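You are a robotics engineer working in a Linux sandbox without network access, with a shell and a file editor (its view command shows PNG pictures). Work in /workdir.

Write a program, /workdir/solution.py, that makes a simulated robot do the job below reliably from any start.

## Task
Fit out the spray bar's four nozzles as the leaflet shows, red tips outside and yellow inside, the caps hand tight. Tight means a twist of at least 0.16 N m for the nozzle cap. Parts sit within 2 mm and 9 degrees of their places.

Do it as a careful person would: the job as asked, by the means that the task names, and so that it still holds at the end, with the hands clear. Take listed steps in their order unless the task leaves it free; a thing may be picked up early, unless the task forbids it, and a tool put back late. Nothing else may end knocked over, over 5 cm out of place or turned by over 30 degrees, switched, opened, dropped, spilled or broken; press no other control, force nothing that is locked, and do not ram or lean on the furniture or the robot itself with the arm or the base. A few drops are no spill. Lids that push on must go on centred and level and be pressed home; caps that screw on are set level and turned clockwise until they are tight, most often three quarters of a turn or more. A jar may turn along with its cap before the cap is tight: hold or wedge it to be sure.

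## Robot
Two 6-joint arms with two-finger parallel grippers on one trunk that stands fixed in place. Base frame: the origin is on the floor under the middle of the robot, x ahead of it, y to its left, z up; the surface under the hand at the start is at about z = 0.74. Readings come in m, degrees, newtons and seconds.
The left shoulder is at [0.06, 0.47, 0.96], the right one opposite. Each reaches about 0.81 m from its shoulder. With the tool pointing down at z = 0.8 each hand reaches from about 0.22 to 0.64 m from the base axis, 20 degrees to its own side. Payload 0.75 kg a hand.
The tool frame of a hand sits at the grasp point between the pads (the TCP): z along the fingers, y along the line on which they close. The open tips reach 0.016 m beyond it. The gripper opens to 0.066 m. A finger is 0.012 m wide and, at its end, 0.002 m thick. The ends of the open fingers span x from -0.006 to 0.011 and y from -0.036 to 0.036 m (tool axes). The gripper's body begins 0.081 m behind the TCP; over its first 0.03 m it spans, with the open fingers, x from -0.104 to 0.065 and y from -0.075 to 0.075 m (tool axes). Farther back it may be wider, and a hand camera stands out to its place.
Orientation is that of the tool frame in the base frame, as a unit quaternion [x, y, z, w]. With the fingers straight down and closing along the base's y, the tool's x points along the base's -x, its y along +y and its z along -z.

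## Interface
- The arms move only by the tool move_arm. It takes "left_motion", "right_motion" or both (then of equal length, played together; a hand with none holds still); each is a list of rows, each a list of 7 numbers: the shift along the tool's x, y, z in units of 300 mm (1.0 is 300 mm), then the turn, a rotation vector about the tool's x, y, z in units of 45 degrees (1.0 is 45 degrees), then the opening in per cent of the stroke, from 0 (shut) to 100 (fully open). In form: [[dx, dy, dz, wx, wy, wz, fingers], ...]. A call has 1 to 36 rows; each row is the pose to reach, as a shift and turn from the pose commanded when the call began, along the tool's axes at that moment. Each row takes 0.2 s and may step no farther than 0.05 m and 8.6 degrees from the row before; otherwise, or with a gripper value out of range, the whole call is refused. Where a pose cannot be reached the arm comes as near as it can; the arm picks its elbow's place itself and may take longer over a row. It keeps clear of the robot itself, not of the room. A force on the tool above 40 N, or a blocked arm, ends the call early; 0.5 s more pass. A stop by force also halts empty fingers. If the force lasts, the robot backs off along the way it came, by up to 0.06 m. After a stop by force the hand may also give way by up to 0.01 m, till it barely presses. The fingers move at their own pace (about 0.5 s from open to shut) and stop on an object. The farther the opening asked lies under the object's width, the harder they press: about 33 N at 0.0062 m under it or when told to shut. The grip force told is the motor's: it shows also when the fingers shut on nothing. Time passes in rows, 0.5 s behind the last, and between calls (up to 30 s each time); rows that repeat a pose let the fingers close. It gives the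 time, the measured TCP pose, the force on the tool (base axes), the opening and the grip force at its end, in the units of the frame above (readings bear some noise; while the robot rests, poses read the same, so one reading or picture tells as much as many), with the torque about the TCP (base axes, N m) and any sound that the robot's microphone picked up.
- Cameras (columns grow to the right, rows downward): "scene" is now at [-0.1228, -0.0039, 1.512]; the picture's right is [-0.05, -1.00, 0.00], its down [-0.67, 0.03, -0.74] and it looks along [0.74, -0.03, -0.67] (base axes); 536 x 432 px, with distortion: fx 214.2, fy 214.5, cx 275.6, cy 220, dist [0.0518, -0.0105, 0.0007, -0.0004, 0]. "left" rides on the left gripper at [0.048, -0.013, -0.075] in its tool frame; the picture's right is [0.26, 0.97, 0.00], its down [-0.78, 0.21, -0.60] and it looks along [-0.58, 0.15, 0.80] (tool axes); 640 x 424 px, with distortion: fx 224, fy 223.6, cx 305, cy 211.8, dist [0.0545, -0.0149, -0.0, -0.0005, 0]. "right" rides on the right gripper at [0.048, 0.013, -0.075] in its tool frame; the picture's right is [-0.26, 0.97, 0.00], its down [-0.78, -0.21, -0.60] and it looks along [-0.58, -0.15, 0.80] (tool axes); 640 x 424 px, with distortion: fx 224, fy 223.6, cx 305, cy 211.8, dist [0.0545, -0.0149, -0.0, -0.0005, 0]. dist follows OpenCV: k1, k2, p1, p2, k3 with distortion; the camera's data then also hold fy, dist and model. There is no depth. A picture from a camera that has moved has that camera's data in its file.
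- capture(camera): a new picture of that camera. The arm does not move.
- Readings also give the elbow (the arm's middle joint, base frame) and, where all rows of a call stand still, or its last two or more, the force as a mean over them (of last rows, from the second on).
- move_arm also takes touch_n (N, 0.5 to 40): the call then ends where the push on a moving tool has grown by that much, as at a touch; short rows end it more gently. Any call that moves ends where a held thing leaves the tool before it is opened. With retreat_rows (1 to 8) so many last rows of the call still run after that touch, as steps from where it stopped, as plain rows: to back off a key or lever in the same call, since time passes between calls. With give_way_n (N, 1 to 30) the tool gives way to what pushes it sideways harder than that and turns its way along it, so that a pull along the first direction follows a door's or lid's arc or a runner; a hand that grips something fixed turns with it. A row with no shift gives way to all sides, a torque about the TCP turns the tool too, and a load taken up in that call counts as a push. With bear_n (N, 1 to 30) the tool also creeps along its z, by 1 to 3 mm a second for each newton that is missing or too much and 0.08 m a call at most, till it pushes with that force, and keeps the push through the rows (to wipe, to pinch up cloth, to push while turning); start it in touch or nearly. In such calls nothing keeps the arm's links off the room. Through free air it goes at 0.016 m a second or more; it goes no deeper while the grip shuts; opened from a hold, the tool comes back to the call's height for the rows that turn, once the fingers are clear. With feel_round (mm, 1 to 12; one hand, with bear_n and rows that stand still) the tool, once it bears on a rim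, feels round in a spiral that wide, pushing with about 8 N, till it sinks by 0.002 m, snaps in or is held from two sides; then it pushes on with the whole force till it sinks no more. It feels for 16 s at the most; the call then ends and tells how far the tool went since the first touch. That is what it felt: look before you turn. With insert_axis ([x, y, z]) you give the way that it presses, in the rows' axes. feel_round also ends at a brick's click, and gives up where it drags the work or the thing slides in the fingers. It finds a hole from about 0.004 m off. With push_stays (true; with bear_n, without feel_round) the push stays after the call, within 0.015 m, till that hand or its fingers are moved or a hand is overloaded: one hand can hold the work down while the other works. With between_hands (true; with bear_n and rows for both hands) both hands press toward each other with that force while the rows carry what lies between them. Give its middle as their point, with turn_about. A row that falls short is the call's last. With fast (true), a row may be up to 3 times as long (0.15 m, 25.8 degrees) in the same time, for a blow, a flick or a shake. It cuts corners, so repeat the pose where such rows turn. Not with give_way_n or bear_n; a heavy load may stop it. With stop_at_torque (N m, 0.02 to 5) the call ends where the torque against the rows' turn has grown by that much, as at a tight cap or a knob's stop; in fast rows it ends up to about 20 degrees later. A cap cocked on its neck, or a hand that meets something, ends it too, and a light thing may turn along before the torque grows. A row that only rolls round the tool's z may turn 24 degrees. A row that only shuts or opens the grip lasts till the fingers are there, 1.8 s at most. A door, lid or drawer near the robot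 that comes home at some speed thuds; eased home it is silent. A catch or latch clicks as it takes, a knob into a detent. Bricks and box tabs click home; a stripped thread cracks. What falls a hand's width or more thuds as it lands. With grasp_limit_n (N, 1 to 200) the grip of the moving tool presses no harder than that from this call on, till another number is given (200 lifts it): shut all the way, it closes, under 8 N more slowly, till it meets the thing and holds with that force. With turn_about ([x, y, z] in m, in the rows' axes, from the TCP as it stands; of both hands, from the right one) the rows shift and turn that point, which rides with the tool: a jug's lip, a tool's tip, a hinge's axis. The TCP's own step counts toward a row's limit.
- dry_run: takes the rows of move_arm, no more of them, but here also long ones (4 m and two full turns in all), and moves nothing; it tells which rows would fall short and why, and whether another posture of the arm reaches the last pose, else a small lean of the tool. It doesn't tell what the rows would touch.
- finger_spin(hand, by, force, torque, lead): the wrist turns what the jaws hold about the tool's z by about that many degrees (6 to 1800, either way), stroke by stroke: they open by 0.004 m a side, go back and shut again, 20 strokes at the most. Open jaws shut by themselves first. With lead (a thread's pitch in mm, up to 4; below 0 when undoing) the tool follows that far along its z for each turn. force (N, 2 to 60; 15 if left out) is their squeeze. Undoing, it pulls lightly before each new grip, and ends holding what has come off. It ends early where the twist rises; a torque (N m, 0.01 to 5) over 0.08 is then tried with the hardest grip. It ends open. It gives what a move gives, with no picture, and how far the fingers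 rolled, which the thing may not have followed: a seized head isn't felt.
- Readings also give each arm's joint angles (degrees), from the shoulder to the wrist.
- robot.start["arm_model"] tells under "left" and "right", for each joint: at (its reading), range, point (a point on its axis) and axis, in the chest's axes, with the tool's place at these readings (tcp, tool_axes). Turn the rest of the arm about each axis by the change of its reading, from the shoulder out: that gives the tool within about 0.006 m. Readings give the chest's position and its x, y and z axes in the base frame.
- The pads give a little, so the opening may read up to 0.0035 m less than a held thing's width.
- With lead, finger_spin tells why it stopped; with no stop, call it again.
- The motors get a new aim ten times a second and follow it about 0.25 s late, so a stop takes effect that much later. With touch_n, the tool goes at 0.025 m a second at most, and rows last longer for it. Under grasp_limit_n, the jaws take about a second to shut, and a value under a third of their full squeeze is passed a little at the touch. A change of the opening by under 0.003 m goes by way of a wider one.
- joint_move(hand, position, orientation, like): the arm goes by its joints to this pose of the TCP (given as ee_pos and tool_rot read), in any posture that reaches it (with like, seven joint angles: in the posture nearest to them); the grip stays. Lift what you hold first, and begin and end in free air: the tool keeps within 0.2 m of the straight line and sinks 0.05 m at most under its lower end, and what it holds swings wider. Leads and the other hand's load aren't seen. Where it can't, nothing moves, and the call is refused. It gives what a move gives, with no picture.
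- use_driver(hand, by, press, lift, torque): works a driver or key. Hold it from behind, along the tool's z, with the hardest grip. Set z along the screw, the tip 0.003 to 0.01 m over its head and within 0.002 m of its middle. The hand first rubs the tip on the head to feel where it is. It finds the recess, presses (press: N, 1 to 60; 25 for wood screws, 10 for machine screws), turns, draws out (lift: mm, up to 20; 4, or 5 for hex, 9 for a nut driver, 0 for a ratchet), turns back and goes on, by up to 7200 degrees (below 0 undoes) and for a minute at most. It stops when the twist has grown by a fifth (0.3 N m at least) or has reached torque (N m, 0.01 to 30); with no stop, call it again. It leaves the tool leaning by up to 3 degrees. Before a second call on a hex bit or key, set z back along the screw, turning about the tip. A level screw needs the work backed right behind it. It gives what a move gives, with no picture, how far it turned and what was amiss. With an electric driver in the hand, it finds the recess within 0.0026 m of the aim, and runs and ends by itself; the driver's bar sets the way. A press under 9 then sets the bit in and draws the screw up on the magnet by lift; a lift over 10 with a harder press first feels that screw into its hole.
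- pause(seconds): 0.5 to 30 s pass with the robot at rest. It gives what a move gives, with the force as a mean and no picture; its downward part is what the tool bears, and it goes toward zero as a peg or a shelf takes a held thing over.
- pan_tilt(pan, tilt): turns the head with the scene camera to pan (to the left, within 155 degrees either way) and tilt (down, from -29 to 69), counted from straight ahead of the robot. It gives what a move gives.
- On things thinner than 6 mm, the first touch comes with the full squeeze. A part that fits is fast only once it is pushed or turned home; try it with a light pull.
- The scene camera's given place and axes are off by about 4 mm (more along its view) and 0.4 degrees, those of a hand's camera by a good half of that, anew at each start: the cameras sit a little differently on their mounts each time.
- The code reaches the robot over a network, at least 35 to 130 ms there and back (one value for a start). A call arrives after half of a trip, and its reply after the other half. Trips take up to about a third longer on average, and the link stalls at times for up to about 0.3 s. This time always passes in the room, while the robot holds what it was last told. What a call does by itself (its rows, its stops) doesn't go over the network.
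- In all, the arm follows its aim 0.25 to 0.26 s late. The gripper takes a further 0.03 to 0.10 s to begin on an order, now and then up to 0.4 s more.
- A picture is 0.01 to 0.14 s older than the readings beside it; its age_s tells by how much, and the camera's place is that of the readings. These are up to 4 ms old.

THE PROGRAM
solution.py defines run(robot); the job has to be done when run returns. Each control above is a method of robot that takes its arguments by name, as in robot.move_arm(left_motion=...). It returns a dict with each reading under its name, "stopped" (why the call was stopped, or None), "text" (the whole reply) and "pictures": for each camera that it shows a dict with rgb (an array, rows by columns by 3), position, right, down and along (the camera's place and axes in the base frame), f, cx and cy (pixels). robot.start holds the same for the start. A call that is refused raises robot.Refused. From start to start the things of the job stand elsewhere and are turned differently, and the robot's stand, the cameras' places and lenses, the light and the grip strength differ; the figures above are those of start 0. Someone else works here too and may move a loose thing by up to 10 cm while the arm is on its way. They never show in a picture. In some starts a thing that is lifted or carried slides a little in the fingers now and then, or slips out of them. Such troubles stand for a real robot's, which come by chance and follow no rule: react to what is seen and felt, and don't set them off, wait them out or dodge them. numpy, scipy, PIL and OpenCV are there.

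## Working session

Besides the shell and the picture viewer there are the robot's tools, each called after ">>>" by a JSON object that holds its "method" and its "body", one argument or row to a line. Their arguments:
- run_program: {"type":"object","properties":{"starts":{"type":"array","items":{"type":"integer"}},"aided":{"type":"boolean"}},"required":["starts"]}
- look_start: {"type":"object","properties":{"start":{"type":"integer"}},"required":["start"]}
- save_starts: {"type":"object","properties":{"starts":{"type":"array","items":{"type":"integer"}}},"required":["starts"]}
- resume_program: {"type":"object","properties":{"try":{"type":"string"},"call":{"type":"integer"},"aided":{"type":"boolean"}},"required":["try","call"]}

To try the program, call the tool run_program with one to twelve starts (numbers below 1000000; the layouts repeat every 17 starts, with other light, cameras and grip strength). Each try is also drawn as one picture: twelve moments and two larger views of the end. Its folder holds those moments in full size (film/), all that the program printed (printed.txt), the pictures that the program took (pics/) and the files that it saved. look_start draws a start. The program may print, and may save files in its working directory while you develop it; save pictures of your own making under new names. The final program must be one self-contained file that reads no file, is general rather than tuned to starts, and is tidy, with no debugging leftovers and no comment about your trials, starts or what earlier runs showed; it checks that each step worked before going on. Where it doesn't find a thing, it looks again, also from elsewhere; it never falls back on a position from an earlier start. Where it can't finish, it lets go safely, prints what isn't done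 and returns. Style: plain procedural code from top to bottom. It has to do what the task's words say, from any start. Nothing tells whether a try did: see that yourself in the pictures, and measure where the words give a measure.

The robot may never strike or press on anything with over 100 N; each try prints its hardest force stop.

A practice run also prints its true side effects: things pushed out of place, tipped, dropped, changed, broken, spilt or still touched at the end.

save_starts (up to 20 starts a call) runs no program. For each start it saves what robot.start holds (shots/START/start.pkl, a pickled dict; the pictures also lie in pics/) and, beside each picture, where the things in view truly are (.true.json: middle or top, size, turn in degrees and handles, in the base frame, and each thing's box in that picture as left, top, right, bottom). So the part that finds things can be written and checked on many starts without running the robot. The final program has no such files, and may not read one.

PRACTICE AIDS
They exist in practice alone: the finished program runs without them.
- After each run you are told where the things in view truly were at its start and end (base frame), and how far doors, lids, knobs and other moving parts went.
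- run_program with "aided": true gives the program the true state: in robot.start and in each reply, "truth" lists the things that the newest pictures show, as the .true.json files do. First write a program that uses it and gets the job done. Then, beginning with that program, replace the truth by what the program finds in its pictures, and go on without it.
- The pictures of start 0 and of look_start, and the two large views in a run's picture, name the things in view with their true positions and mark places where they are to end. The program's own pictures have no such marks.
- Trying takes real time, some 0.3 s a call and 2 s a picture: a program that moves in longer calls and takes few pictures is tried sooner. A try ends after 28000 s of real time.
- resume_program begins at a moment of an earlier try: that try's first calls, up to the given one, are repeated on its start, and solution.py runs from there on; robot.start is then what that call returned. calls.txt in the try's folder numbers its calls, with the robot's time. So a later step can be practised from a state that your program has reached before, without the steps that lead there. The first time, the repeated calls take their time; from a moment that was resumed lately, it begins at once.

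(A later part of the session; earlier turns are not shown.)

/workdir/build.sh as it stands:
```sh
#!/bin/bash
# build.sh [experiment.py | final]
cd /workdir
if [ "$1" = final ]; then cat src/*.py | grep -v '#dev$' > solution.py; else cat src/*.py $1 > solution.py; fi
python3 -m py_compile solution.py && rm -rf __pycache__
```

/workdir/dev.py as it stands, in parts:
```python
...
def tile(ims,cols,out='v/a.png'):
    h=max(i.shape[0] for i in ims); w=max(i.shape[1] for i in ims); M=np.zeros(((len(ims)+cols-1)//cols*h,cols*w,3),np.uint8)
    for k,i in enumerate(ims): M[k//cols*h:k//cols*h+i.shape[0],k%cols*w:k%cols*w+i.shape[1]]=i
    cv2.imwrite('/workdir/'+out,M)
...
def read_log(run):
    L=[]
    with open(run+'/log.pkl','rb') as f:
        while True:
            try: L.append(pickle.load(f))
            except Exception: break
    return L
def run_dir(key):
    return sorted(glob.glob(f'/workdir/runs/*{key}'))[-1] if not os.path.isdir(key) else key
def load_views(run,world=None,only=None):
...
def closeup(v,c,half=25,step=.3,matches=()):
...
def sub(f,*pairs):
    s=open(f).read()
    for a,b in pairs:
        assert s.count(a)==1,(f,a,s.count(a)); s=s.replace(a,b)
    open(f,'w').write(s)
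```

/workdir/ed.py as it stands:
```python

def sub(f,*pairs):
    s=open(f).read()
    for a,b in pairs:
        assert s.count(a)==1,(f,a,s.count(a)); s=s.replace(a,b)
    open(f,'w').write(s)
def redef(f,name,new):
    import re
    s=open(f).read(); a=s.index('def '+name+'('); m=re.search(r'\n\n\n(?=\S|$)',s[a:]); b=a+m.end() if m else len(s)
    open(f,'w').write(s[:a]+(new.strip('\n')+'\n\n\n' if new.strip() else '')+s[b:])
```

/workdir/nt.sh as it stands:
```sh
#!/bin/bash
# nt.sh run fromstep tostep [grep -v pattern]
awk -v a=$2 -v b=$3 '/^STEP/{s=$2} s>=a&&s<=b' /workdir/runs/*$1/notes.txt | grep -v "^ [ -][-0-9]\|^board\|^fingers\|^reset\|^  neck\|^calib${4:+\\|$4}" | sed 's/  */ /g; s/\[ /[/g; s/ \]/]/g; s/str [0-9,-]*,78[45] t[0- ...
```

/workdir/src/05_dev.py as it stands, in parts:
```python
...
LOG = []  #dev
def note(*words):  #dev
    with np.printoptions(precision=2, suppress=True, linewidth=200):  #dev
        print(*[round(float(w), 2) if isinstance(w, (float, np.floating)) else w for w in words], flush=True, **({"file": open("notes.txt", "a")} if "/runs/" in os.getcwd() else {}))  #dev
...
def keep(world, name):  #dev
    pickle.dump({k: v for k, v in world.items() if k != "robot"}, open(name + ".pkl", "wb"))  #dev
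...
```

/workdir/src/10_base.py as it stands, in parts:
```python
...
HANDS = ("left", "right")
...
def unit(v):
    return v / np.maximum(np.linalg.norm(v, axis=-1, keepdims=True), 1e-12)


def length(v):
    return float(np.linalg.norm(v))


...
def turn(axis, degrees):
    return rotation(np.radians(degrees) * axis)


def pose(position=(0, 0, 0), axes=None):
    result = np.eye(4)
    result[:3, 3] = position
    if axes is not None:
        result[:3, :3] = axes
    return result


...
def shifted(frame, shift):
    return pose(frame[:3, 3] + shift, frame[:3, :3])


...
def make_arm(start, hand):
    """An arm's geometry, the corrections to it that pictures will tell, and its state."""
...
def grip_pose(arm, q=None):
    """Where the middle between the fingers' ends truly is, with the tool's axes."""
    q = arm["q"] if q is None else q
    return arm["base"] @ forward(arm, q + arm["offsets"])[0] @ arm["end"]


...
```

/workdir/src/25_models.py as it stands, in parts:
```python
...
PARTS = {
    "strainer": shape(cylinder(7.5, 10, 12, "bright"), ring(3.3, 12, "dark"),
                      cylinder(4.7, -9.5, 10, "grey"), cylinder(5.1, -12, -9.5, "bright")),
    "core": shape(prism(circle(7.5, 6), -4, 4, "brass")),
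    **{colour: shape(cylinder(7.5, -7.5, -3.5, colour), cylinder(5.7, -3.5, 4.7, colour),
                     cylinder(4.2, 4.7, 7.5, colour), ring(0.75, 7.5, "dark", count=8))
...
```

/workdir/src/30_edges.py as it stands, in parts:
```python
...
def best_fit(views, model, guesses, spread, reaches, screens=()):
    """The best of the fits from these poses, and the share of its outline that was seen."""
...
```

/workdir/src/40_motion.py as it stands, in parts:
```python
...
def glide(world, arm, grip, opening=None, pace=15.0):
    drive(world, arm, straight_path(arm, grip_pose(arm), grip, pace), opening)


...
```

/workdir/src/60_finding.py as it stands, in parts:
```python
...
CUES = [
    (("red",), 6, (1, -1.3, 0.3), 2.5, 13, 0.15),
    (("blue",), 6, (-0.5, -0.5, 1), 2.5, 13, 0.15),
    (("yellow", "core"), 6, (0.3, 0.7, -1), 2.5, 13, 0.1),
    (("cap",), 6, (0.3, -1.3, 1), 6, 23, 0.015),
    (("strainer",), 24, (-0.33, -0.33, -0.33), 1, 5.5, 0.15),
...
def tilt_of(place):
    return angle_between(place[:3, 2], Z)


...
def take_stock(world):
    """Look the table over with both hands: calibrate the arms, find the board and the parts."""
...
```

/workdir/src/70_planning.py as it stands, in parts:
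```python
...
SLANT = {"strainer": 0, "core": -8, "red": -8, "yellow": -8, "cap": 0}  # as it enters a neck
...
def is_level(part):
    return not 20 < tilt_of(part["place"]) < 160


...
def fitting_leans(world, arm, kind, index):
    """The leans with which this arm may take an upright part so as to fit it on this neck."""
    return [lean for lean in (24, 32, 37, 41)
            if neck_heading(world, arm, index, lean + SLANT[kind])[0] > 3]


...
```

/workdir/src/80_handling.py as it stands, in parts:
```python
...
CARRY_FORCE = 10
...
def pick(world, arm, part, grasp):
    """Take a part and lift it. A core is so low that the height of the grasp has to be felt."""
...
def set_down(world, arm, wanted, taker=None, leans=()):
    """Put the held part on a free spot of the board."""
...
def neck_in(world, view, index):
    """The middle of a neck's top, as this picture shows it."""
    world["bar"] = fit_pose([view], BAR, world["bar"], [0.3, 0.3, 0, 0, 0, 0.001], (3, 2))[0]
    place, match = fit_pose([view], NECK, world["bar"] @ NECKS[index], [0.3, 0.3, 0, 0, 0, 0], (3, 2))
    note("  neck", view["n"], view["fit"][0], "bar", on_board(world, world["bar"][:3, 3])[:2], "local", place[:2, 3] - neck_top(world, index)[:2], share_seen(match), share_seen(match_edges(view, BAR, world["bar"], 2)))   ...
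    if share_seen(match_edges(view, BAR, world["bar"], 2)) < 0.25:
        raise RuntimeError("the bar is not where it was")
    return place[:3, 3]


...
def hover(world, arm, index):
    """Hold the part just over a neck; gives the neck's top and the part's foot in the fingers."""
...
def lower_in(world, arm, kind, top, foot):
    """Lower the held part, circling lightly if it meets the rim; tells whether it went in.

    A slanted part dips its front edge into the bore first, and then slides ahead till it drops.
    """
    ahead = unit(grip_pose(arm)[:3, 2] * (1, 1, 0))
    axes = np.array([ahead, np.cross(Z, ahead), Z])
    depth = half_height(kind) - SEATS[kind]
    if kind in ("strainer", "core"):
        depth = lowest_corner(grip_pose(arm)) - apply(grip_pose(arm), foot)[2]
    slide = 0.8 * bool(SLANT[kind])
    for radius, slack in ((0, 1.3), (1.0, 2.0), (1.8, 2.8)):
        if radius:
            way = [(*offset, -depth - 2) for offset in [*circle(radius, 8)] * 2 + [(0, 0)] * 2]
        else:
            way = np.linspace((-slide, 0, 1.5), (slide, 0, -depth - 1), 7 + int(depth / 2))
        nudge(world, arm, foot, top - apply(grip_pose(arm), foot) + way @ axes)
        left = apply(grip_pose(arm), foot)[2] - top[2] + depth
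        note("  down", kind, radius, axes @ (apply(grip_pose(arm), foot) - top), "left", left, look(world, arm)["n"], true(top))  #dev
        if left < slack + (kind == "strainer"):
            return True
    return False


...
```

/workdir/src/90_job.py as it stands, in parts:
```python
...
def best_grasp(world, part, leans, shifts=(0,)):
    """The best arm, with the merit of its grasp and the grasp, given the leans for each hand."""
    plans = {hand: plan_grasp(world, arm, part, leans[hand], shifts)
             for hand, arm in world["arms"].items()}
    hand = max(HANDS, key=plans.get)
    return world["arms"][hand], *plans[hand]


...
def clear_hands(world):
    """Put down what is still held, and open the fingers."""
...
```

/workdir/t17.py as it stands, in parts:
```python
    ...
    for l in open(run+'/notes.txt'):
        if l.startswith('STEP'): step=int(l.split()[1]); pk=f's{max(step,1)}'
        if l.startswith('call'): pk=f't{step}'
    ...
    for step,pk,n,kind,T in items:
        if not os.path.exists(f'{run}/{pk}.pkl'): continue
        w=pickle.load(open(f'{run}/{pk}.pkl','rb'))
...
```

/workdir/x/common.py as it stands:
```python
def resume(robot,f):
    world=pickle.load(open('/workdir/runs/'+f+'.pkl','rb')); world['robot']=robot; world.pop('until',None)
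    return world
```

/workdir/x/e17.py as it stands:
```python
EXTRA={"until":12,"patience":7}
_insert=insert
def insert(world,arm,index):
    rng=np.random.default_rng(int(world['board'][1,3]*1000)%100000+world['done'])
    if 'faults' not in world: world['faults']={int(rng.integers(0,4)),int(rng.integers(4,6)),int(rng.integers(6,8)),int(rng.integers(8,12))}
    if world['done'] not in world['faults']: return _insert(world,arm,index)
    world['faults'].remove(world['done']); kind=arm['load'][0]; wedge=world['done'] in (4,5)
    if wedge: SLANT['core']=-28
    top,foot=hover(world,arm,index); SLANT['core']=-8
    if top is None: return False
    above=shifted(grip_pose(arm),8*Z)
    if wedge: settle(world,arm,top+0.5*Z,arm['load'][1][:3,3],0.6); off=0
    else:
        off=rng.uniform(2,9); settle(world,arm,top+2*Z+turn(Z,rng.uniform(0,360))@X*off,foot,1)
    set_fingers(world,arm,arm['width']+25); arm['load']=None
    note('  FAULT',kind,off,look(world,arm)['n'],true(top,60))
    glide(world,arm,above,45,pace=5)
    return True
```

```bash
cd /workdir
for s in 36 37 43 45 46 50; do echo "== $s"; ./nt.sh 029_start$s 4 5 "refit\|   top\|^parts\|touch\|direct\|down\|^ *0\.\|^ *-0\." | sed -n '/FAULT/,$p' | head -9 | cut -c1-120; done
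```

```text
== 36
== 37
== 43
== 45
 FAULT core 0 105 T:cor 580,195,809 t52
 on neck 106 core 0.5 [0.4 0. 3.3] other 0.7 [0.4 -0.2 6.7] 48.7 T:cor 580,195,809 t52;
 pick left core [-44. 8. 0.] err [0.7 -0.6 0.0] 1 T:cor 580,195,809 t52
 closed 13.8 [1.2 -0.1 -0.2]
 in hand 110 0.8 [0.7 0.2 1.7] turn 2.0 T:cor 427,120,774 t17
 on neck 111 core 0.3 [-0.5 -0.2 -2.8] other 0.1 [-0.5 -0.2 10.7] 8.9 T:
 pick left core [210 32 0] err [-0.9 0.1 -0.9] 2 T:cor 434,345,758 t0
 closed 13.8 [-0.4 -0.1 -0.7]
 in hand 115 0.8 [-0.1 -0. 1.3] turn 2.3 T:cor 582,196,831 t8
== 46
== 50
```

```bash
cd /workdir && for s in 35 36 37 43 45 46 47 50; do echo "== $s"; grep -A1 "FAULT" runs/029_start$s/notes.txt | grep -v "^--" | sed 's/  */ /g; s/\[ /[/g; s/ y[-0-9]\+//g; s/\(\.[0-9]\)[0-9]\([] ]\)/\1\2/g; s/\(on neck.*\)T:.*/\1/; s/str [0-9,-]*,78[45] t[0-9];//' | paste - - | cut -c1-190; done; ./nt.sh 029_start43 4 5 "refit\|^parts\|touch\|direct\|down" | tail -n 22 | head -12 | cut -c1-120
```

```text
== 35
 FAULT strainer 5.1 59 T:str 530,-175,784 t0	 on neck 60 strainer 0.7 [-0.0 0.2 -0.5] other 0.3 [-0.8 -1.7 29.3 ] 15.8 
 FAULT core 0 66 T:cor 530,95,809 t33;yel 483,76,761 t0	 on neck 67 core 0.5 [0.1 -0.1 3.6] other 0.8 [0.0 -0.1 8.0] 33.1 
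 FAULT core 4.9 158 T:cor 531,-175,804 t56	 on neck 159 core 0.5 [0.0 0.0 -0.0] other 0.7 [0.3 0.9 6.5] 40.2 
 FAULT yellow 3.1 277 T:yel 530,9,813 t69;cor 530,5,800 t0	 on neck 278 yellow 0.5 [0.3 0.0 0.7] other 0.5 [1.4 0.7 1.4] 9.3 
== 36
 FAULT strainer 4.3 89 T:str 579,-35,784 t0	 on neck 90 strainer 0.7 [-0.0 -0.0 -0.8] other 0.3 [-0.6 -1.8 27.7] 15.2 
== 37
 FAULT strainer 5.7 119 T:str 580,-126,784 t0	 on neck 120 strainer 0.7 [-0.0 -0.0 -1.1] other 0.4 [-1.2 1.6 25.9 ] 29.0 
== 43
 FAULT strainer 5.2 54 T:str 580,-35,784 t0	 on neck 55 strainer 0.7 [0.0 0.1 -0.6] other 0.3 [0.3 -1.1 26.2] 15.1 
== 45
 FAULT strainer 7.4 82 T:str 580,15,784 t0	 on neck 83 strainer 0.7 [0.2 0.0 -0.7] other 0.3 [-0.8 0.9 26.0] 17.5 
 FAULT core 0 105 T:cor 580,195,809 t52	 on neck 106 core 0.5 [0.4 0. 3.3] other 0.7 [0.4 -0.2 6.7] 48.7 
 FAULT core 4.2 133 T:cor 581,15,804 t84	 on neck 134 core 0.6 [0.1 0.0 1.2] other 0.6 [0.2 0.7 5.2] 16.0 
 FAULT yellow 5.6 165 T:cor 580,105,800 t0;yel 581,105,811 t0	 on neck 166 yellow 0.8 [0.0 0.0 1.7] other 0.8 [0.1 0.4 2.5] 2.0 
== 46
 FAULT strainer 4.3 59 T:str 480,-125,784 t0	 on neck 60 strainer 0.7 [0.0 0.0 -1.1] other 0.3 [-1.5 -1.6 27.8] 16.5 
 FAULT red 6.2 178 T:cor 480,145,800 t0;red 484,147,813 t68	 on neck 179 red 0.5 [-0.0 0.1 -0.2] other 0.5 [-0.0 0.3 -0. ] 1.2 
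== 47
 FAULT strainer 7.0 49 T:str 582,-35,814 t88	 on neck 50 strainer 0.2 [-0.7 -0.2 -0.1] other 0.4 [-1.6 -1.3 32.8] 35.9 
== 50
 FAULT strainer 6.9 78 T:str 580,5,784 t0	 on neck 79 strainer 0.7 [-0.1 -0.2 -0.1] other 0.4 [-1.0 -3.1 24.6] 32.3 
 closed 14.0 [-1.2 -0.5 -1.3]
 in hand 142 0.8 [-0.7 0.2 0.6] turn 1.3 T:cor 424,97,767 t0
call 464
 pick left core [45 30 0] err [0.9 -1.0 1.5] 5 T:cor 424,99,758 t0
 pick left core [45 30 0] err [0.5 0.2 0.0] 2 T:cor 424,99,758 t0
 closed 14.0 [0.0 0.6 -0.7]
 in hand 174 0.8 [-0.0 0.1 0.9] turn 1.3 T:cor 423,100,767 t1
call 552
 pick left core [0 30 0] err [0.9 0.0 0.1] 2 T:cor 424,101,758 t0
 closed 14.0 [0.2 -1.2 0.2]
 in hand 206 0.8 [-0.1 0.1 0.8] turn 1.0 T:cor 423,98,767 t1
call 636
```

```bash
cd /workdir && for s in 35 36 37 45 47 50; do echo "== $s"; ./nt.sh 029_start$s 0 15 "^parts\|touch\|direct\|^ *0\.\|^ *-0\.\|HINDR" | grep -B2 "TROUBLE.*\(not where\|left the tool\)" | grep -v "^--" | cut -c1-110; done; grep -h -B1 "bar is not" runs/029_start{47,50}/notes.txt | sed 's/  */ /g'; cat runs/029_*/notes.txt | grep "^  neck" | awk '{print $NF}' | sort -n | head -12 | tr '\n' ' '
```

```text
== 35
 pick left core [268. 22. 0.] err [-0.1 -0.1 -0.4] 2 T:cor 530,95,809 t33
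 closed 13.1 [0.6 1.2 -1.3]
TROUBLE the robot reports: stopped in row 4 (left hand): the held thing left the tool
== 36
STEP 1 strainer 1 call 99 time 209.5
 refit 41 0.0 [0. 0. -0.0]
TROUBLE a strainer is not where it was
 refit 109 0.6 [-0.3 0.1 -0.0]
 pick left core [17. 22. -3.] err [0.1 0.4 -0.8] 2 T:cor 580,145,809 t26
TROUBLE the robot reports: stopped in row 1 (left hand): the held thing left the tool
 closed 13.8 [-0.1 -0.4 -0.0]
TROUBLE there is no room to set a core down
TROUBLE the robot reports: stopped in row 9 (left hand): the held thing left the tool
== 37
STEP 2 strainer 2 call 117 time 226.1
 refit 46 0.0 [0.1 -0.8 -0.]
TROUBLE a strainer is not where it was
== 45
STEP 1 strainer 1 call 95 time 183.9
 refit 39 0.0 [0. 0. 0.0]
TROUBLE a strainer is not where it was
 on neck 294 yellow 0.3 [-0.1 0.0 -2.3] other 0.6 [0.1 0.2 -5.8] 14.9 T:cor 580,16,804 t70
 refit 296 0.3 [7.6 1.1 -0.]
TROUBLE a yellow is not where it was
== 47
 refit 56 0.3 [0.6 0.1 -0.0]
 refit 57 0.3 [0.1 0.4 -0.0]
TROUBLE a strainer is not where it was
 closed 13.9 [-0.1 -0.3 -0.0]
 in hand 212 0.5 [-0.9 -0.0 1.1] turn 0.2 T:cor 574,146,821 t30
TROUBLE the bar is not where it was
== 50
call 66
 refit 29 0.0 [0. 0. -0.0]
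TROUBLE a strainer is not where it was
 closed 14.0 [0.0 0.0 0.0]
 in hand 92 0.8 [0.2 0.0 -2.2] turn -3.3 T:str 580,-176,840 t1
TROUBLE the bar is not where it was
 neck 212 [-0.74 0.09 0.3 -0.01 0.1 -0.08] bar [74.75 0.08] local [0.09 0.12] 0.14 0.1
TROUBLE the bar is not where it was
--
 neck 92 [ 0.16 0.4 -0. 0.11 -0.06 0.05] bar [74.74 -0.57] local [-0.26 0. ] 0.38 0.21
TROUBLE the bar is not where it was
0.1 0.21 0.29 0.29 0.29 0.31 0.32 0.36 0.36 0.36 0.37 0.37 
```

```bash
cd /workdir && cat > t26.py <<'E'
from dev import *
import re
for run in sorted(glob.glob('runs/02[89]_start*')):
    buf=[]; 
    for l in open(run+'/notes.txt'):
        l=re.sub(r' +',' ',l).replace('[ ','[')
        if 'pick' in l and 'core' in l: buf=[re.search(r'err \S+ \S+ (\S+?) ?\]',l)[1]]
        if 'closed' in l: buf.append('w'+l.split()[1][:4])
        T=re.findall(r'cor [-\d]+,[-\d]+,(8\d\d) t(\d+)',l)
        f=lambda t:min(int(t),180-int(t))
        if 'in hand' in l and T: last='h%d'%f(max(T)[1])
        if 'down core' in l:
            m=re.search(r'down core (\S+) \[(\S+) (\S+) (\S+?) ?\] left (\S+)',l)
            buf.append((last+' ')*(m[1]=='0')+'(%.1f %.1f %.1f L%.1f t%s)'%(*map(float,m.groups()[1:]),f(max(T)[1]) if T else '?'))
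        if l.startswith(' open') and T and buf and '(' in buf[-1]:
            if max(T)[0]!='800' or len(buf)>3: print(run[5:8],run[-2:],*buf,'->',max(T)[0])
            else: n=globals().get('n',0)+1
            buf=[]
print(n,'plain')
for s,n in((36,41),(37,46),(45,39),(50,29)):
    L=read_log(run_dir(f'029_start{s}')); S=lambda E:{tuple(np.rint(np.array(t['centre'])*100).astype(int).tolist()) for e in E for t in e['reply'].get('truth',[]) if 'strainer' in t['name'] and t['centre'][2]<.77}
    k=[i for i,e in enumerate(L) if e.get('n')==n][0]; print(s,S(L[k:k+70])-S(L[:55]))
E
python3 t26.py
```

```text
028 39 -0.38 w13.8 h9 (1.6 -1.5 0.7 L5.9 t2) (0.4 0.3 -3.4 L1.7 t3) -> 800
028 39 0.56 w13.8 h8 (0.1 0.0 -3.5 L1.8 t8) (1.1 -1.5 -3.1 L2.3 t11) (2.2 -2.6 -3.0 L2.3 t13) -> 800
028 40 -0.79 w13.8 h8 (0.7 0.0 -4.3 L0.8 t27) -> 809
028 40 -0.71 w13.8 h9 (1.3 -0.3 0.5 L4.9 t6) (0.5 0.2 -3.6 L0.8 t6) -> 800
028 40 -0.98 w13.8 h9 (0.5 0.6 -3.2 L1.3 t9) (1.1 1.1 -3.4 L1.1 t9) -> 800
028 42 0.4 w13.8 h10 (0.6 0.3 -3.4 L1.6 t9) (1.0 0.8 -3.4 L1.6 t9) -> 800
028 49 -0.88 w13.9 h14 (1.0 0.8 -3.0 L2.4 t28) (1.4 1.1 -4.2 L1.2 t27) -> 809
028 49 -0.02 w13.9 h9 (5.6 -2.1 -1.6 L3.8 t60) (5.7 -1.4 -2.6 L2.8 t61) (5.3 -1.3 -2.8 L2.6 t62) -> 810
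029 36 0.81 w14.1 h9 (0.8 -0.6 -2.4 L1.3 t29) -> 809
029 45 0.36 w13.8 h8 (0.8 -0.3 -2.2 L2.0 t8) (2.2 -0.0 -2.3 L2.0 t11) -> 800
029 46 -0.71 w13.8 h29 (0.6 0.2 -3.5 L1.6 t21) (0.7 -0.0 -4.8 L0.3 t17) -> 800
029 46 -0.6 w14.0 h29 (1.2 -0.8 -0.5 L4.4 t27) (0.9 -0.4 -3.7 L1.2 t26) -> 809
029 46 0.3 w14.0 h8 (0.8 -0.7 -1.8 L1.4 t8) (1.4 -1.5 -2.1 L1.1 t9) -> 800
029 50 -0.42 w13.8 h9 (0.3 -0.5 -3.2 L1.4 t23) (1.2 -0.7 -3.4 L1.2 t20) -> 800
22 plain
36 {(40, 25, 76), (41, 26, 76)}
37 {(48, 5, 76)}
45 {(42, 20, 76)}
50 {(42, 15, 76)}
```

```bash
cd /workdir && cat > t27.py <<'E'
from dev import *
import re
ims=[]; R=[]
for run in sorted(glob.glob('runs/02[89]_start*')):
    for l in open(run+'/notes.txt'):
        l=re.sub(r' +',' ',l).replace('[ ','[')
        if l.startswith('STEP'): step=int(l.split()[1]); pk=f's{max(step,1)}'
        if l.startswith('call'): pk=f't{step}'
        T=re.findall(r'cor [-\d]+,[-\d]+,(8\d\d) t(\d+)',l); f=lambda t:min(int(t),180-int(t))
        if 'in hand' in l and T: hn=int(l.split()[2]); ht=f(max(T)[1])
        if ' foot ' in l: foot=np.array(re.search(r'foot \[(.*?)\]',l)[1].split(),float)
        if 'down core' in l and T and ht<16:
            n=int(re.search(r'left \S+ (\d+)',l)[1]); w=pickle.load(open(f'{run}/{pk}.pkl','rb')); a,b=load_views(run,w,only=[hn,n]); arm=w['arms'][a['hand']]
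            g=grip_pose(arm,a['q']); ax=turn(Y,-8)@g[:3,:3].T
            A,B=[{**v,'camera':arm['camera']} for v in(a,b)]
            held,s0=max([best_fit([A],PARTS['core'],[pose(foot+4*ax[:,2],ax@turn(Z,y)) for y in(0,20,40)],[1.5,.3,1,.03,.01,.1],(7,4,3,2)) for ax in (turn(Y,s)@g[:3,:3].T for s in(-8,))],key=lambda x:x[1])
            S=[best_fit([B],PARTS['core'],[pose(held[:3,3]+x*X,turn(Y,t)@held[:3,:3]) for x in(-1.5,1.5)],[1.5,.5,1,.02,.01,.1],(5,4,3,2))[1] for t in(-20,-10,0,10,20)]
            R.append([f(max(T)[1]),tilt_of(g@held),s0,*S]); ims.append((R[-1][0],closeup(B,held[:3,3],15,15/80)))
R=np.array(sorted(R)); print(R[R[:,0]>12]); G=R[R[:,0]<=12]; print(len(G),np.sort(G[:,3]-G[:,5])[-8:],np.sort(G[:,7]-G[:,5])[-5:],np.sort(G[:,5])[:5])
ims.sort(key=lambda x:x[0]); tile([np.clip(i*1.4,0,255).astype(np.uint8) for _,i in ims[5:13]+ims[-11:-3]],8)
E
python3 t27.py
```

```text
[[13.    8.7   0.71  0.62  0.74  0.77  0.73  0.69]
 [16.    8.66  0.76  0.64  0.8   0.76  0.76  0.76]
 [20.    7.97  0.73  0.51  0.7   0.74  0.61  0.58]
 [23.    7.97  0.73  0.42  0.53  0.69  0.47  0.49]
 [27.    7.88  0.76  0.79  0.58  0.47  0.6   0.67]
 [27.    8.09  0.66  0.67  0.66  0.62  0.73  0.71]
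 [28.    8.09  0.66  0.56  0.74  0.63  0.73  0.76]
 [29.    8.15  0.71  0.63  0.62  0.62  0.44  0.44]
 [30.    8.94  0.67  0.53  0.55  0.59  0.61  0.46]
 [32.    8.94  0.67  0.58  0.55  0.58  0.58  0.57]
 [36.    8.94  0.67  0.46  0.61  0.48  0.54  0.51]
 [57.    8.12  0.77  0.49  0.52  0.64  0.58  0.55]
 [58.    8.12  0.77  0.42  0.47  0.6   0.66  0.47]
 [58.    8.12  0.77  0.49  0.49  0.66  0.63  0.54]
 [60.    8.16  0.55  0.57  0.56  0.48  0.39  0.54]
 [60.    8.51  0.67  0.33  0.35  0.36  0.4   0.33]
 [60.    8.51  0.67  0.34  0.37  0.38  0.51  0.4 ]
 [61.    8.16  0.55  0.55  0.48  0.4   0.36  0.5 ]
 [62.    8.16  0.55  0.45  0.41  0.37  0.44  0.5 ]]
33 [-0.04 -0.03 -0.02 -0.01 -0.01  0.08  0.08  0.15] [0.08 0.09 0.1  0.13 0.16] [0.61 0.62 0.63 0.65 0.66]
```

View /workdir/v/a.png

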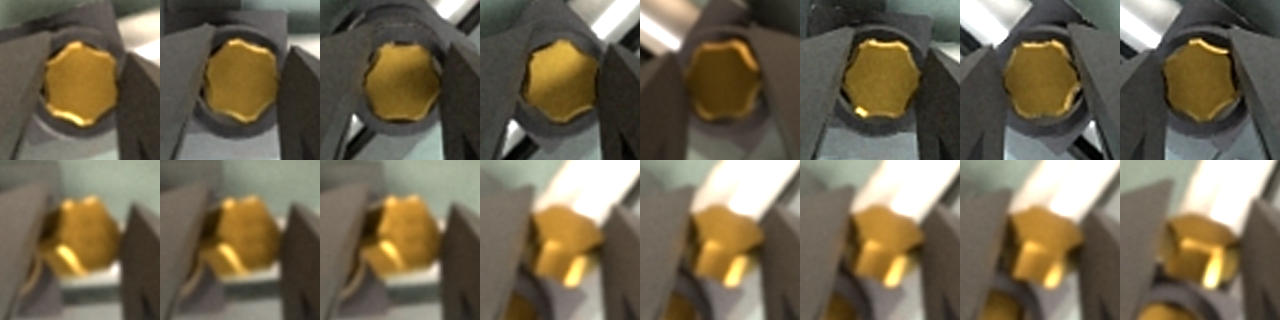

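```bash
cd /workdir; sed -i 's/    slide = 0.8 \* bool(SLANT\[kind\])/    slide = -0.11 * SLANT[kind]/' src/80_handling.py; cat > p1.py <<'E'
from ed import *
sub('src/80_handling.py',('''world["bar"], [0.3, 0.3, 0, 0, 0, 0.001], (3, 2))[0]
    place, match''','''world["bar"], [0.5, 0.5, 0, 0, 0, 0.002], (4, 3, 2))[0]
    place, match'''),('''world["bar"], 2)) < 0.25''','''world["bar"], 2)) < 0.15'''))
E
python3 p1.py; cat > x/e18.py <<'E'
def tr(top):
    T=[t for t in LOG[-1]['reply'].get('truth',[]) if 'core' in t['name'] and t['centre'][2]>.8 and length(np.array(t['centre'][:2])*1000-top[:2])<20]
    return (round(T[0]['centre'][2]*1000),min(T[0]['tilt'],180-T[0]['tilt'])) if T else (0,0)
def run(robot):
    global CARRY_FORCE
    world = {"robot": robot, "arms": {hand: make_arm(robot.start, hand) for hand in HANDS},"board": None, "parts": [], "done": 0,"calls":0}
    del CUES[3:5]
    take_stock(world); keep(world,'t0'); rng=np.random.default_rng(int(world['board'][1,3]*1000)%100000)
    V=[(-8,10),(-8,30),(-13,10),(-13,30)]; k0=int(rng.integers(4))
    for n in range(12):
        SLANT['core'],CARRY_FORCE=V[(n+k0)%4]
        try:
            index=int(rng.integers(4)); cores=[p for p in world['parts'] if p['kind']=='core' and p['score']>.6 and is_level(p)]
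            leans={h:fitting_leans(world,a,'core',index) for h,a in world['arms'].items()}
            rng.shuffle(cores)
            for part in cores:
                arm,value,grasp=best_grasp(world,part,leans)
                if value>4: break
            else: continue
            pick(world,arm,part,grasp)
            for k in range(4):
                top,foot=hover(world,arm,index)
                if top is None: break
                t0=tr(top)[1]; above=shifted(grip_pose(arm),8*Z); off=rng.normal(0,.7,2); ahead=unit(grip_pose(arm)[:3,2]*(1,1,0))
                ok=lower_in(world,arm,'core',top+off[0]*ahead+off[1]*np.cross(Z,ahead),foot); z,t=tr(top)
                note('RES',SLANT['core'],CARRY_FORCE,int(ok),t0,z,t,off[0],off[1],arm['width'])
                glide(world,arm,above,pace=4)
                if abs(t-t0)>7: break
            set_down(world,arm,part['place'][:3,3])
        except RuntimeError as e:
            note('TROUBLE',SLANT['core'],CARRY_FORCE,e); clear_hands(world); world['parts']=[p for p in world['parts'] if p is not part]
E
sed -i '/del CUES/d' x/e18.py; ./build.sh "x/common.py x/e18.py"; python3 -c "import solution"
```

```text
(no output)
```

>>> {"method": "run_program", "body": {
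  "starts": [51,52,53,58,60,62],
  "aided": true
}}

```text
start 51: the program ran to its end; ended at 1095 s after 671 calls; force stops 0; side effects: none; picture: runs/030_start51/film.png
truly, at the start (base frame, m): nozzle strainer middle [0.416, 0.444, 0.752], turned -18.0 degrees; swirl core middle [0.458, 0.193, 0.758], turned 150.0 degrees; red spray tip middle [0.397, -0.113, 0.761], turned -97.0 degrees; nozzle strainer middle [0.42, 0.11, 0.766], turned 74.0 degrees; swirl core middle [0.49, 0.435, 0.747], turned -2.0 degrees; yellow spray tip middle [0.297, -0.193, 0.748], turned 110.0 degrees; nozzle strainer middle [0.329, 0.267, 0.766], turned -161.0 degrees; swirl core middle [0.494, 0.381, 0.758], turned 179.0 degrees; yellow spray tip middle [0.325, -0.128, 0.761], turned -101.0 degrees; nozzle strainer middle [0.285, 0.319, 0.752], turned 78.0 degrees; swirl core middle [0.289, 0.234, 0.744], turned 106.0 degrees; nozzle cap middle [0.494, -0.171, 0.763], turned 151.0 degrees; nozzle cap middle [0.374, 0.235, 0.763], turned 128.0 degrees; nozzle cap middle [0.494, -0.106, 0.763], turned 25.0 degrees; nozzle cap middle [0.356, -0.239, 0.749], turned 157.0 degrees; blue spray tip middle [0.44, 0.05, 0.761], turned -90.0 degrees
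truly, at the end (base frame, m): swirl core middle [0.385, 0.171, 0.758], turned 62.0 degrees; red spray tip middle [0.397, -0.113, 0.761], turned -97.0 degrees; nozzle strainer middle [0.42, 0.11, 0.766], turned 74.0 degrees; yellow spray tip middle [0.297, -0.193, 0.748], turned 110.0 degrees; nozzle strainer middle [0.329, 0.267, 0.766], turned -161.0 degrees; red spray tip middle [0.49, 0.13, 0.761], turned 161.0 degrees; nozzle cap middle [0.494, -0.171, 0.763], turned 151.0 degrees; nozzle cap middle [0.374, 0.235, 0.763], turned 128.0 degrees; nozzle cap middle [0.494, -0.106, 0.763], turned 25.0 degrees; nozzle cap middle [0.356, -0.239, 0.749], turned 157.0 degrees; spray bar board middle [0.455, 0.11, 0.752], turned -90.0 degrees; blue spray tip middle [0.44, 0.05, 0.761], turned -90.0 degrees; spray bar pipe middle [0.545, 0.109, 0.781], turned -90.0 degrees; service kit box left front ear middle [0.376, -0.48, 0.741], turned to -0.0 degrees (shut 90.0, open 0.0); service kit box inner wall middle [0.325, -0.6, 0.741], turned to -0.0 degrees (shut 90.0, open 0.0); service kit box wall top middle [0.351, -0.6, 0.741], turned to -0.0 degrees (shut 90.0, open 0.0)
truly, parts that move: service kit box left front ear turns from 90 (shut) to 0 (open) degrees: -0 at the start, -0 to -0 on the way, -0 at the end; service kit box inner wall turns from 90 (shut) to 0 (open) degrees: -0 at the start, -0 to -0 on the way, -0 at the end; service kit box wall top turns from 90 (shut) to 0 (open) degrees: -0 at the start, -0 to -0 on the way, -0 at the end; service kit box front wall turns from 90 (shut) to 0 (open) degrees: -0 at the start, -0 to -0 on the way, -0 at the end; service kit box left side turns from 90 (shut) to 0 (open) degrees: 0 at the start, 0 to 0 on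 the way, 0 at the end; service kit box left back ear turns from 90 (shut) to 0 (open) degrees: 0 at the start, 0 to 0 on the way, 0 at the end

start 52: the program ran to its end; ended at 1118 s after 690 calls; force stops 0; side effects: none; picture: runs/030_start52/film.png
truly, at the start (base frame, m): nozzle strainer middle [0.434, -0.001, 0.766], turned 14.0 degrees; swirl core middle [0.366, -0.222, 0.758], turned -47.0 degrees; red spray tip middle [0.34, -0.02, 0.761], turned -149.0 degrees; nozzle strainer middle [0.31, 0.162, 0.766], turned 49.0 degrees; swirl core middle [0.414, 0.238, 0.758], turned -151.0 degrees; yellow spray tip middle [0.324, -0.344, 0.761], turned -37.0 degrees; nozzle strainer middle [0.365, 0.049, 0.766], turned -90.0 degrees; swirl core middle [0.445, -0.152, 0.758], turned 135.0 degrees; nozzle strainer middle [0.479, 0.015, 0.766], turned -99.0 degrees; swirl core middle [0.314, 0.021, 0.758], turned 7.0 degrees; red spray tip middle [0.398, -0.276, 0.761], turned -86.0 degrees; nozzle cap middle [0.386, -0.059, 0.763], turned 132.0 degrees; nozzle cap middle [0.377, -0.131, 0.763], turned 100.0 degrees; nozzle cap middle [0.507, -0.382, 0.749], turned 143.0 degrees; nozzle cap middle [0.294, -0.14, 0.757], turned 40.0 degrees; blue spray tip middle [0.44, -0.1, 0.761], turned -90.0 degrees
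truly, at the end (base frame, m): nozzle strainer middle [0.434, -0.001, 0.766], turned 14.0 degrees; swirl core middle [0.362, -0.221, 0.758], turned 124.0 degrees; nozzle strainer middle [0.31, 0.162, 0.766], turned 49.0 degrees; swirl core middle [0.387, 0.229, 0.758], turned -51.0 degrees; yellow spray tip middle [0.324, -0.344, 0.761], turned -37.0 degrees; nozzle strainer middle [0.365, 0.049, 0.766], turned -90.0 degrees; swirl core middle [0.376, -0.166, 0.758], turned -142.0 degrees; yellow spray tip middle [0.483, 0.076, 0.761], turned 2.0 degrees; nozzle strainer middle [0.479, 0.015, 0.766], turned -99.0 degrees; red spray tip middle [0.398, -0.276, 0.761], turned -86.0 degrees; nozzle cap middle [0.386, -0.059, 0.763], turned 132.0 degrees; nozzle cap middle [0.377, -0.131, 0.763], turned 100.0 degrees; nozzle cap middle [0.507, -0.382, 0.749], turned 143.0 degrees; nozzle cap middle [0.293, -0.14, 0.756], turned 40.0 degrees; spark plug packet middle [0.43, -0.525, 0.75], turned -6.0 degrees; spray bar board middle [0.455, -0.04, 0.752], turned -90.0 degrees
truly, parts that move: service kit box left front ear turns from 90 (shut) to 0 (open) degrees: -0 at the start, -0 to -0 on the way, -0 at the end

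start 53: the program ran to its end; ended at 917 s after 539 calls; force stops 0; side effects: none; picture: runs/030_start53/film.png
truly, at the start (base frame, m): nozzle strainer middle [0.386, 0.069, 0.766], turned -115.0 degrees; swirl core middle [0.445, 0.143, 0.758], turned -147.0 degrees; red spray tip middle [0.485, 0.185, 0.761], turned -174.0 degrees; nozzle strainer middle [0.334, 0.21, 0.752], turned -7.0 degrees; swirl core middle [0.525, 0.249, 0.758], turned 103.0 degrees; yellow spray tip middle [0.485, -0.135, 0.761], turned 21.0 degrees; nozzle strainer middle [0.395, 0.338, 0.752], turned 166.0 degrees; swirl core middle [0.371, 0.176, 0.758], turned -99.0 degrees; yellow spray tip middle [0.395, 0.021, 0.761], turned 105.0 degrees; nozzle strainer middle [0.472, 0.286, 0.766], turned 47.0 degrees; swirl core middle [0.489, 0.016, 0.758], turned -143.0 degrees; red spray tip middle [0.333, -0.308, 0.747], turned 45.0 degrees; nozzle cap middle [0.546, -0.333, 0.749], turned -96.0 degrees; nozzle cap middle [0.534, -0.108, 0.763], turned 104.0 degrees; nozzle cap middle [0.49, -0.358, 0.749], turned 54.0 degrees; nozzle cap middle [0.545, -0.244, 0.763], turned 168.0 degrees
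truly, at the end (base frame, m): nozzle strainer middle [0.386, 0.069, 0.766], turned -115.0 degrees; swirl core middle [0.45, 0.044, 0.762], turned 142.0 degrees; red spray tip middle [0.486, 0.185, 0.761], turned -174.0 degrees; swirl core middle [0.439, 0.238, 0.758], turned -57.0 degrees; yellow spray tip middle [0.485, -0.135, 0.761], turned 21.0 degrees; nozzle strainer middle [0.395, 0.338, 0.752], turned 166.0 degrees; swirl core middle [0.411, 0.189, 0.758], turned -104.0 degrees; yellow spray tip middle [0.395, 0.021, 0.761], turned 105.0 degrees; nozzle strainer middle [0.472, 0.286, 0.766], turned 47.0 degrees; swirl core middle [0.417, 0.067, 0.758], turned -140.0 degrees; red spray tip middle [0.333, -0.308, 0.747], turned 45.0 degrees; nozzle cap middle [0.546, -0.333, 0.749], turned -96.0 degrees; nozzle cap middle [0.534, -0.108, 0.763], turned 104.0 degrees; nozzle cap middle [0.49, -0.358, 0.749], turned 54.0 degrees; nozzle cap middle [0.545, -0.244, 0.763], turned 168.0 degrees; spray bar board middle [0.505, 0.01, 0.752], turned -90.0 degrees
truly, parts that move: service kit box left front ear turns from 90 (shut) to 0 (open) degrees: -0 at the start, -0 to -0 on the way, -0 at the end; service kit box left side turns from 90 (shut) to 0 (open) degrees: 0 at the start, 0 to 0 on the way, 0 at the end; service kit box inner wall turns from 90 (shut) to 0 (open) degrees: -0 at the start, -0 to -0 on the way, -0 at the end; service kit box wall top turns from 90 (shut) to 0 (open) degrees: -0 at the start, -0 to -0 on the way, -0 at the end

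start 58: the program ran to its end; ended at 991 s after 630 calls; force stops 0; side effects: none; picture: runs/030_start58/film.png
truly, at the start (base frame, m): nozzle strainer middle [0.48, 0.346, 0.752], turned 98.0 degrees; swirl core middle [0.42, 0.011, 0.758], turned 33.0 degrees; red spray tip middle [0.37, -0.09, 0.761], turned 18.0 degrees; nozzle strainer middle [0.371, 0.149, 0.766], turned 126.0 degrees; nozzle strainer middle [0.398, 0.309, 0.766], turned 160.0 degrees; swirl core middle [0.544, 0.326, 0.758], turned -88.0 degrees; yellow spray tip middle [0.384, -0.026, 0.761], turned -114.0 degrees; nozzle strainer middle [0.532, 0.193, 0.766], turned 164.0 degrees; swirl core middle [0.338, 0.232, 0.744], turned 26.0 degrees; red spray tip middle [0.375, 0.085, 0.761], turned 48.0 degrees; nozzle cap middle [0.515, -0.334, 0.749], turned -174.0 degrees; nozzle cap middle [0.579, -0.209, 0.763], turned -114.0 degrees; nozzle cap middle [0.435, -0.059, 0.763], turned -154.0 degrees; nozzle cap middle [0.418, -0.286, 0.763], turned 91.0 degrees; blue spray tip middle [0.49, -0.05, 0.761], turned -90.0 degrees; blue spray tip middle [0.49, -0.234, 0.761], turned -90.0 degrees
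truly, at the end (base frame, m): nozzle strainer middle [0.48, 0.346, 0.752], turned 98.0 degrees; swirl core middle [0.45, 0.039, 0.758], turned 124.0 degrees; nozzle strainer middle [0.371, 0.149, 0.766], turned 126.0 degrees; swirl core middle [0.503, 0.024, 0.758], turned 77.0 degrees; yellow spray tip middle [0.471, -0.353, 0.748], turned -42.0 degrees; nozzle strainer middle [0.398, 0.309, 0.766], turned 159.0 degrees; yellow spray tip middle [0.384, -0.026, 0.761], turned -114.0 degrees; red spray tip middle [0.375, 0.085, 0.761], turned 48.0 degrees; nozzle cap middle [0.515, -0.334, 0.749], turned -174.0 degrees; nozzle cap middle [0.579, -0.209, 0.763], turned -115.0 degrees; nozzle cap middle [0.435, -0.059, 0.763], turned -154.0 degrees; nozzle cap middle [0.418, -0.286, 0.763], turned 91.0 degrees; spray bar board middle [0.505, 0.01, 0.752], turned -90.0 degrees; blue spray tip middle [0.49, -0.05, 0.761], turned -90.0 degrees; spray bar pipe middle [0.595, 0.01, 0.781], turned -90.0 degrees; blue spray tip middle [0.49, -0.234, 0.761], turned -90.0 degrees
truly, parts that move: service kit box left front ear turns from 90 (shut) to 0 (open) degrees: -0 at the start, -0 to -0 on the way, -0 at the end; service kit box left side turns from 90 (shut) to 0 (open) degrees: 0 at the start, 0 to 0 on the way, 0 at the end; service kit box inner wall turns from 90 (shut) to 0 (open) degrees: -0 at the start, -0 to -0 on the way, -0 at the end

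start 60: the program ran to its end; ended at 1186 s after 776 calls; force stops 0; side effects: none; picture: runs/030_start60/film.png
truly, at the start (base frame, m): nozzle strainer middle [0.56, 0.312, 0.766], turned 176.0 degrees; swirl core middle [0.421, 0.008, 0.758], turned -156.0 degrees; red spray tip middle [0.404, 0.043, 0.761], turned 95.0 degrees; nozzle strainer middle [0.38, 0.09, 0.766], turned 145.0 degrees; swirl core middle [0.532, 0.176, 0.758], turned 107.0 degrees; yellow spray tip middle [0.384, -0.364, 0.748], turned -60.0 degrees; nozzle strainer middle [0.344, 0.111, 0.752], turned -12.0 degrees; swirl core middle [0.414, -0.038, 0.758], turned 107.0 degrees; yellow spray tip middle [0.383, -0.264, 0.761], turned 5.0 degrees; nozzle strainer middle [0.455, 0.312, 0.766], turned 142.0 degrees; swirl core middle [0.367, 0.019, 0.758], turned -96.0 degrees; red spray tip middle [0.404, -0.086, 0.761], turned 50.0 degrees; nozzle cap middle [0.361, -0.061, 0.763], turned 162.0 degrees; nozzle cap middle [0.478, -0.361, 0.749], turned -2.0 degrees; nozzle cap middle [0.531, -0.28, 0.763], turned -160.0 degrees; nozzle cap middle [0.431, -0.281, 0.763], turned 165.0 degrees
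truly, at the end (base frame, m): nozzle strainer middle [0.56, 0.312, 0.766], turned 176.0 degrees; nozzle strainer middle [0.38, 0.09, 0.766], turned 145.0 degrees; yellow spray tip middle [0.384, -0.364, 0.748], turned -60.0 degrees; nozzle strainer middle [0.344, 0.111, 0.752], turned -12.0 degrees; swirl core middle [0.424, -0.035, 0.758], turned 131.0 degrees; yellow spray tip middle [0.383, -0.264, 0.761], turned 5.0 degrees; swirl core middle [0.448, 0.01, 0.758], turned 4.0 degrees; red spray tip middle [0.404, -0.086, 0.761], turned 50.0 degrees; nozzle cap middle [0.361, -0.061, 0.763], turned 162.0 degrees; nozzle cap middle [0.478, -0.361, 0.749], turned -2.0 degrees; nozzle cap middle [0.531, -0.28, 0.763], turned -160.0 degrees; nozzle cap middle [0.431, -0.281, 0.763], turned 165.0 degrees; blue spray tip middle [0.49, -0.05, 0.761], turned -90.0 degrees; spray bar board middle [0.505, 0.01, 0.752], turned -90.0 degrees; spray bar pipe middle [0.595, 0.011, 0.781], turned -90.0 degrees; blue spray tip middle [0.49, -0.234, 0.761], turned -90.0 degrees
truly, parts that move: service kit box left front ear turns from 90 (shut) to 0 (open) degrees: -0 at the start, -0 to -0 on the way, -0 at the end

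start 62: the program ran to its end; ended at 1140 s after 703 calls; force stops 0; side effects: none; picture: runs/030_start62/film.png
truly, at the start (base frame, m): nozzle strainer middle [0.47, 0.207, 0.766], turned 119.0 degrees; swirl core middle [0.501, 0.345, 0.758], turned -122.0 degrees; red spray tip middle [0.37, 0.147, 0.761], turned -38.0 degrees; nozzle strainer middle [0.364, 0.244, 0.766], turned -54.0 degrees; swirl core middle [0.409, 0.064, 0.758], turned 145.0 degrees; nozzle strainer middle [0.534, 0.289, 0.766], turned 146.0 degrees; swirl core middle [0.376, -0.092, 0.758], turned -147.0 degrees; yellow spray tip middle [0.347, 0.204, 0.748], turned 71.0 degrees; nozzle strainer middle [0.434, 0.268, 0.766], turned 143.0 degrees; swirl core middle [0.434, 0.345, 0.758], turned -84.0 degrees; red spray tip middle [0.532, -0.204, 0.761], turned 14.0 degrees; nozzle cap middle [0.434, -0.247, 0.763], turned 134.0 degrees; nozzle cap middle [0.497, 0.085, 0.763], turned 10.0 degrees; nozzle cap middle [0.368, -0.036, 0.763], turned 47.0 degrees; nozzle cap middle [0.481, -0.054, 0.763], turned 151.0 degrees; blue spray tip middle [0.49, 0.0, 0.761], turned -90.0 degrees
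truly, at the end (base frame, m): nozzle strainer middle [0.47, 0.207, 0.766], turned 119.0 degrees; swirl core middle [0.513, 0.344, 0.758], turned -142.0 degrees; nozzle strainer middle [0.364, 0.244, 0.766], turned -54.0 degrees; swirl core middle [0.517, -0.135, 0.758], turned -136.0 degrees; nozzle strainer middle [0.534, 0.289, 0.766], turned 146.0 degrees; swirl core middle [0.524, -0.122, 0.758], turned -63.0 degrees; nozzle strainer middle [0.434, 0.268, 0.766], turned 143.0 degrees; nozzle cap middle [0.434, -0.247, 0.763], turned 134.0 degrees; nozzle cap middle [0.497, 0.085, 0.763], turned 10.0 degrees; nozzle cap middle [0.368, -0.036, 0.763], turned 47.0 degrees; nozzle cap middle [0.481, -0.054, 0.763], turned 151.0 degrees; service kit box left front ear middle [0.426, -0.53, 0.741], turned to -0.0 degrees (shut 90.0, open 0.0); spark plug packet middle [0.48, -0.425, 0.75], turned -6.0 degrees; spray bar board middle [0.505, 0.06, 0.752], turned -90.0 degrees; spray bar pipe middle [0.595, 0.059, 0.781], turned -90.0 degrees; service kit box inner wall middle [0.375, -0.65, 0.741], turned to -0.0 degrees (shut 90.0, open 0.0)
truly, parts that move: service kit box left front ear turns from 90 (shut) to 0 (open) degrees: -0 at the start, -0 to -0 on the way, -0 at the end; service kit box inner wall turns from 90 (shut) to 0 (open) degrees: -0 at the start, -0 to -0 on the way, -0 at the end; service kit box wall top turns from 90 (shut) to 0 (open) degrees: -0 at the start, -0 to -0 on the way, -0 at the end; service kit box left side turns from 90 (shut) to 0 (open) degrees: 0 at the start, 0 to 0 on the way, 0 at the end; service kit box front wall turns from 90 (shut) to 0 (open) degrees: -0 at the start, -0 to -0 on the way, -0 at the end
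```

```bash
cd /workdir && cat > t28.py <<'E'
import glob,numpy as np,sys,collections
R=np.array([[float(x) for x in l.split()[1:]] for f in glob.glob(f'runs/{sys.argv[1]}_*/notes.txt') for l in open(f) if l.startswith('RES')])
for v in sorted({tuple(r[:2]) for r in R}):
    G=R[(R[:,:2]==v).all(1)]; ok=G[:,2]>0; good=(G[:,4]<=810)&(G[:,5]<20)
    print(*v,'n',len(G),'ok&good',(ok&good).sum(),'ok&bad',(ok&~good).sum(),'not ok',(~ok).sum(),'(good',(~ok&good).sum(),') width',G[:,8].mean().round(1),'hover tilt',np.percentile(G[:,3],[50,90]),'bad off',G[ok&~good,6].round(1))
E
python3 t28.py 030; grep -h TROUBLE runs/030*/notes.txt | cut -c1-110
```

```text
-13.0 10.0 n 45 ok&good 34 ok&bad 11 not ok 0 (good 0 ) width 13.9 hover tilt [14.  22.2] bad off [-0.5 -0.2  0.8  1.3 -0.3 -0.  -0.5  0.6 -0.6 -1.2  0.5]
-13.0 30.0 n 51 ok&good 47 ok&bad 3 not ok 1 (good 0 ) width 13.4 hover tilt [14. 18.] bad off [-1.5  1.2 -0.5]
-8.0 10.0 n 48 ok&good 41 ok&bad 7 not ok 0 (good 0 ) width 13.9 hover tilt [ 8.  16.3] bad off [-0.1 -0.4  1.1  0.8  0.5 -0.3 -1.4]
-8.0 30.0 n 61 ok&good 58 ok&bad 2 not ok 1 (good 0 ) width 13.4 hover tilt [ 8. 10.] bad off [0.4 0.7]
TROUBLE -8 10 a core is not where it was
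TROUBLE -8 10 the robot reports: stopped in row 7 (left hand): the held thing left the tool; the commanded pos
TROUBLE -13 30 a core is not where it was
TROUBLE -8 30 a core is not where it was
TROUBLE -8 30 a pose is out of the right arm's reach
TROUBLE -8 30 the fingers missed a core
TROUBLE -13 10 a pose is out of the right arm's reach
TROUBLE -13 30 a pose is out of the left arm's reach
TROUBLE -13 30 a pose is out of the left arm's reach
TROUBLE -13 10 a pose is out of the right arm's reach
TROUBLE -13 10 the robot reports: stopped in row 12 (right hand): the held thing left the tool; the commanded 
TROUBLE -13 30 a pose is out of the right arm's reach
TROUBLE -13 10 a pose is out of the left arm's reach
TROUBLE -13 30 the fingers missed a core
TROUBLE -13 10 a pose is out of the right arm's reach
```

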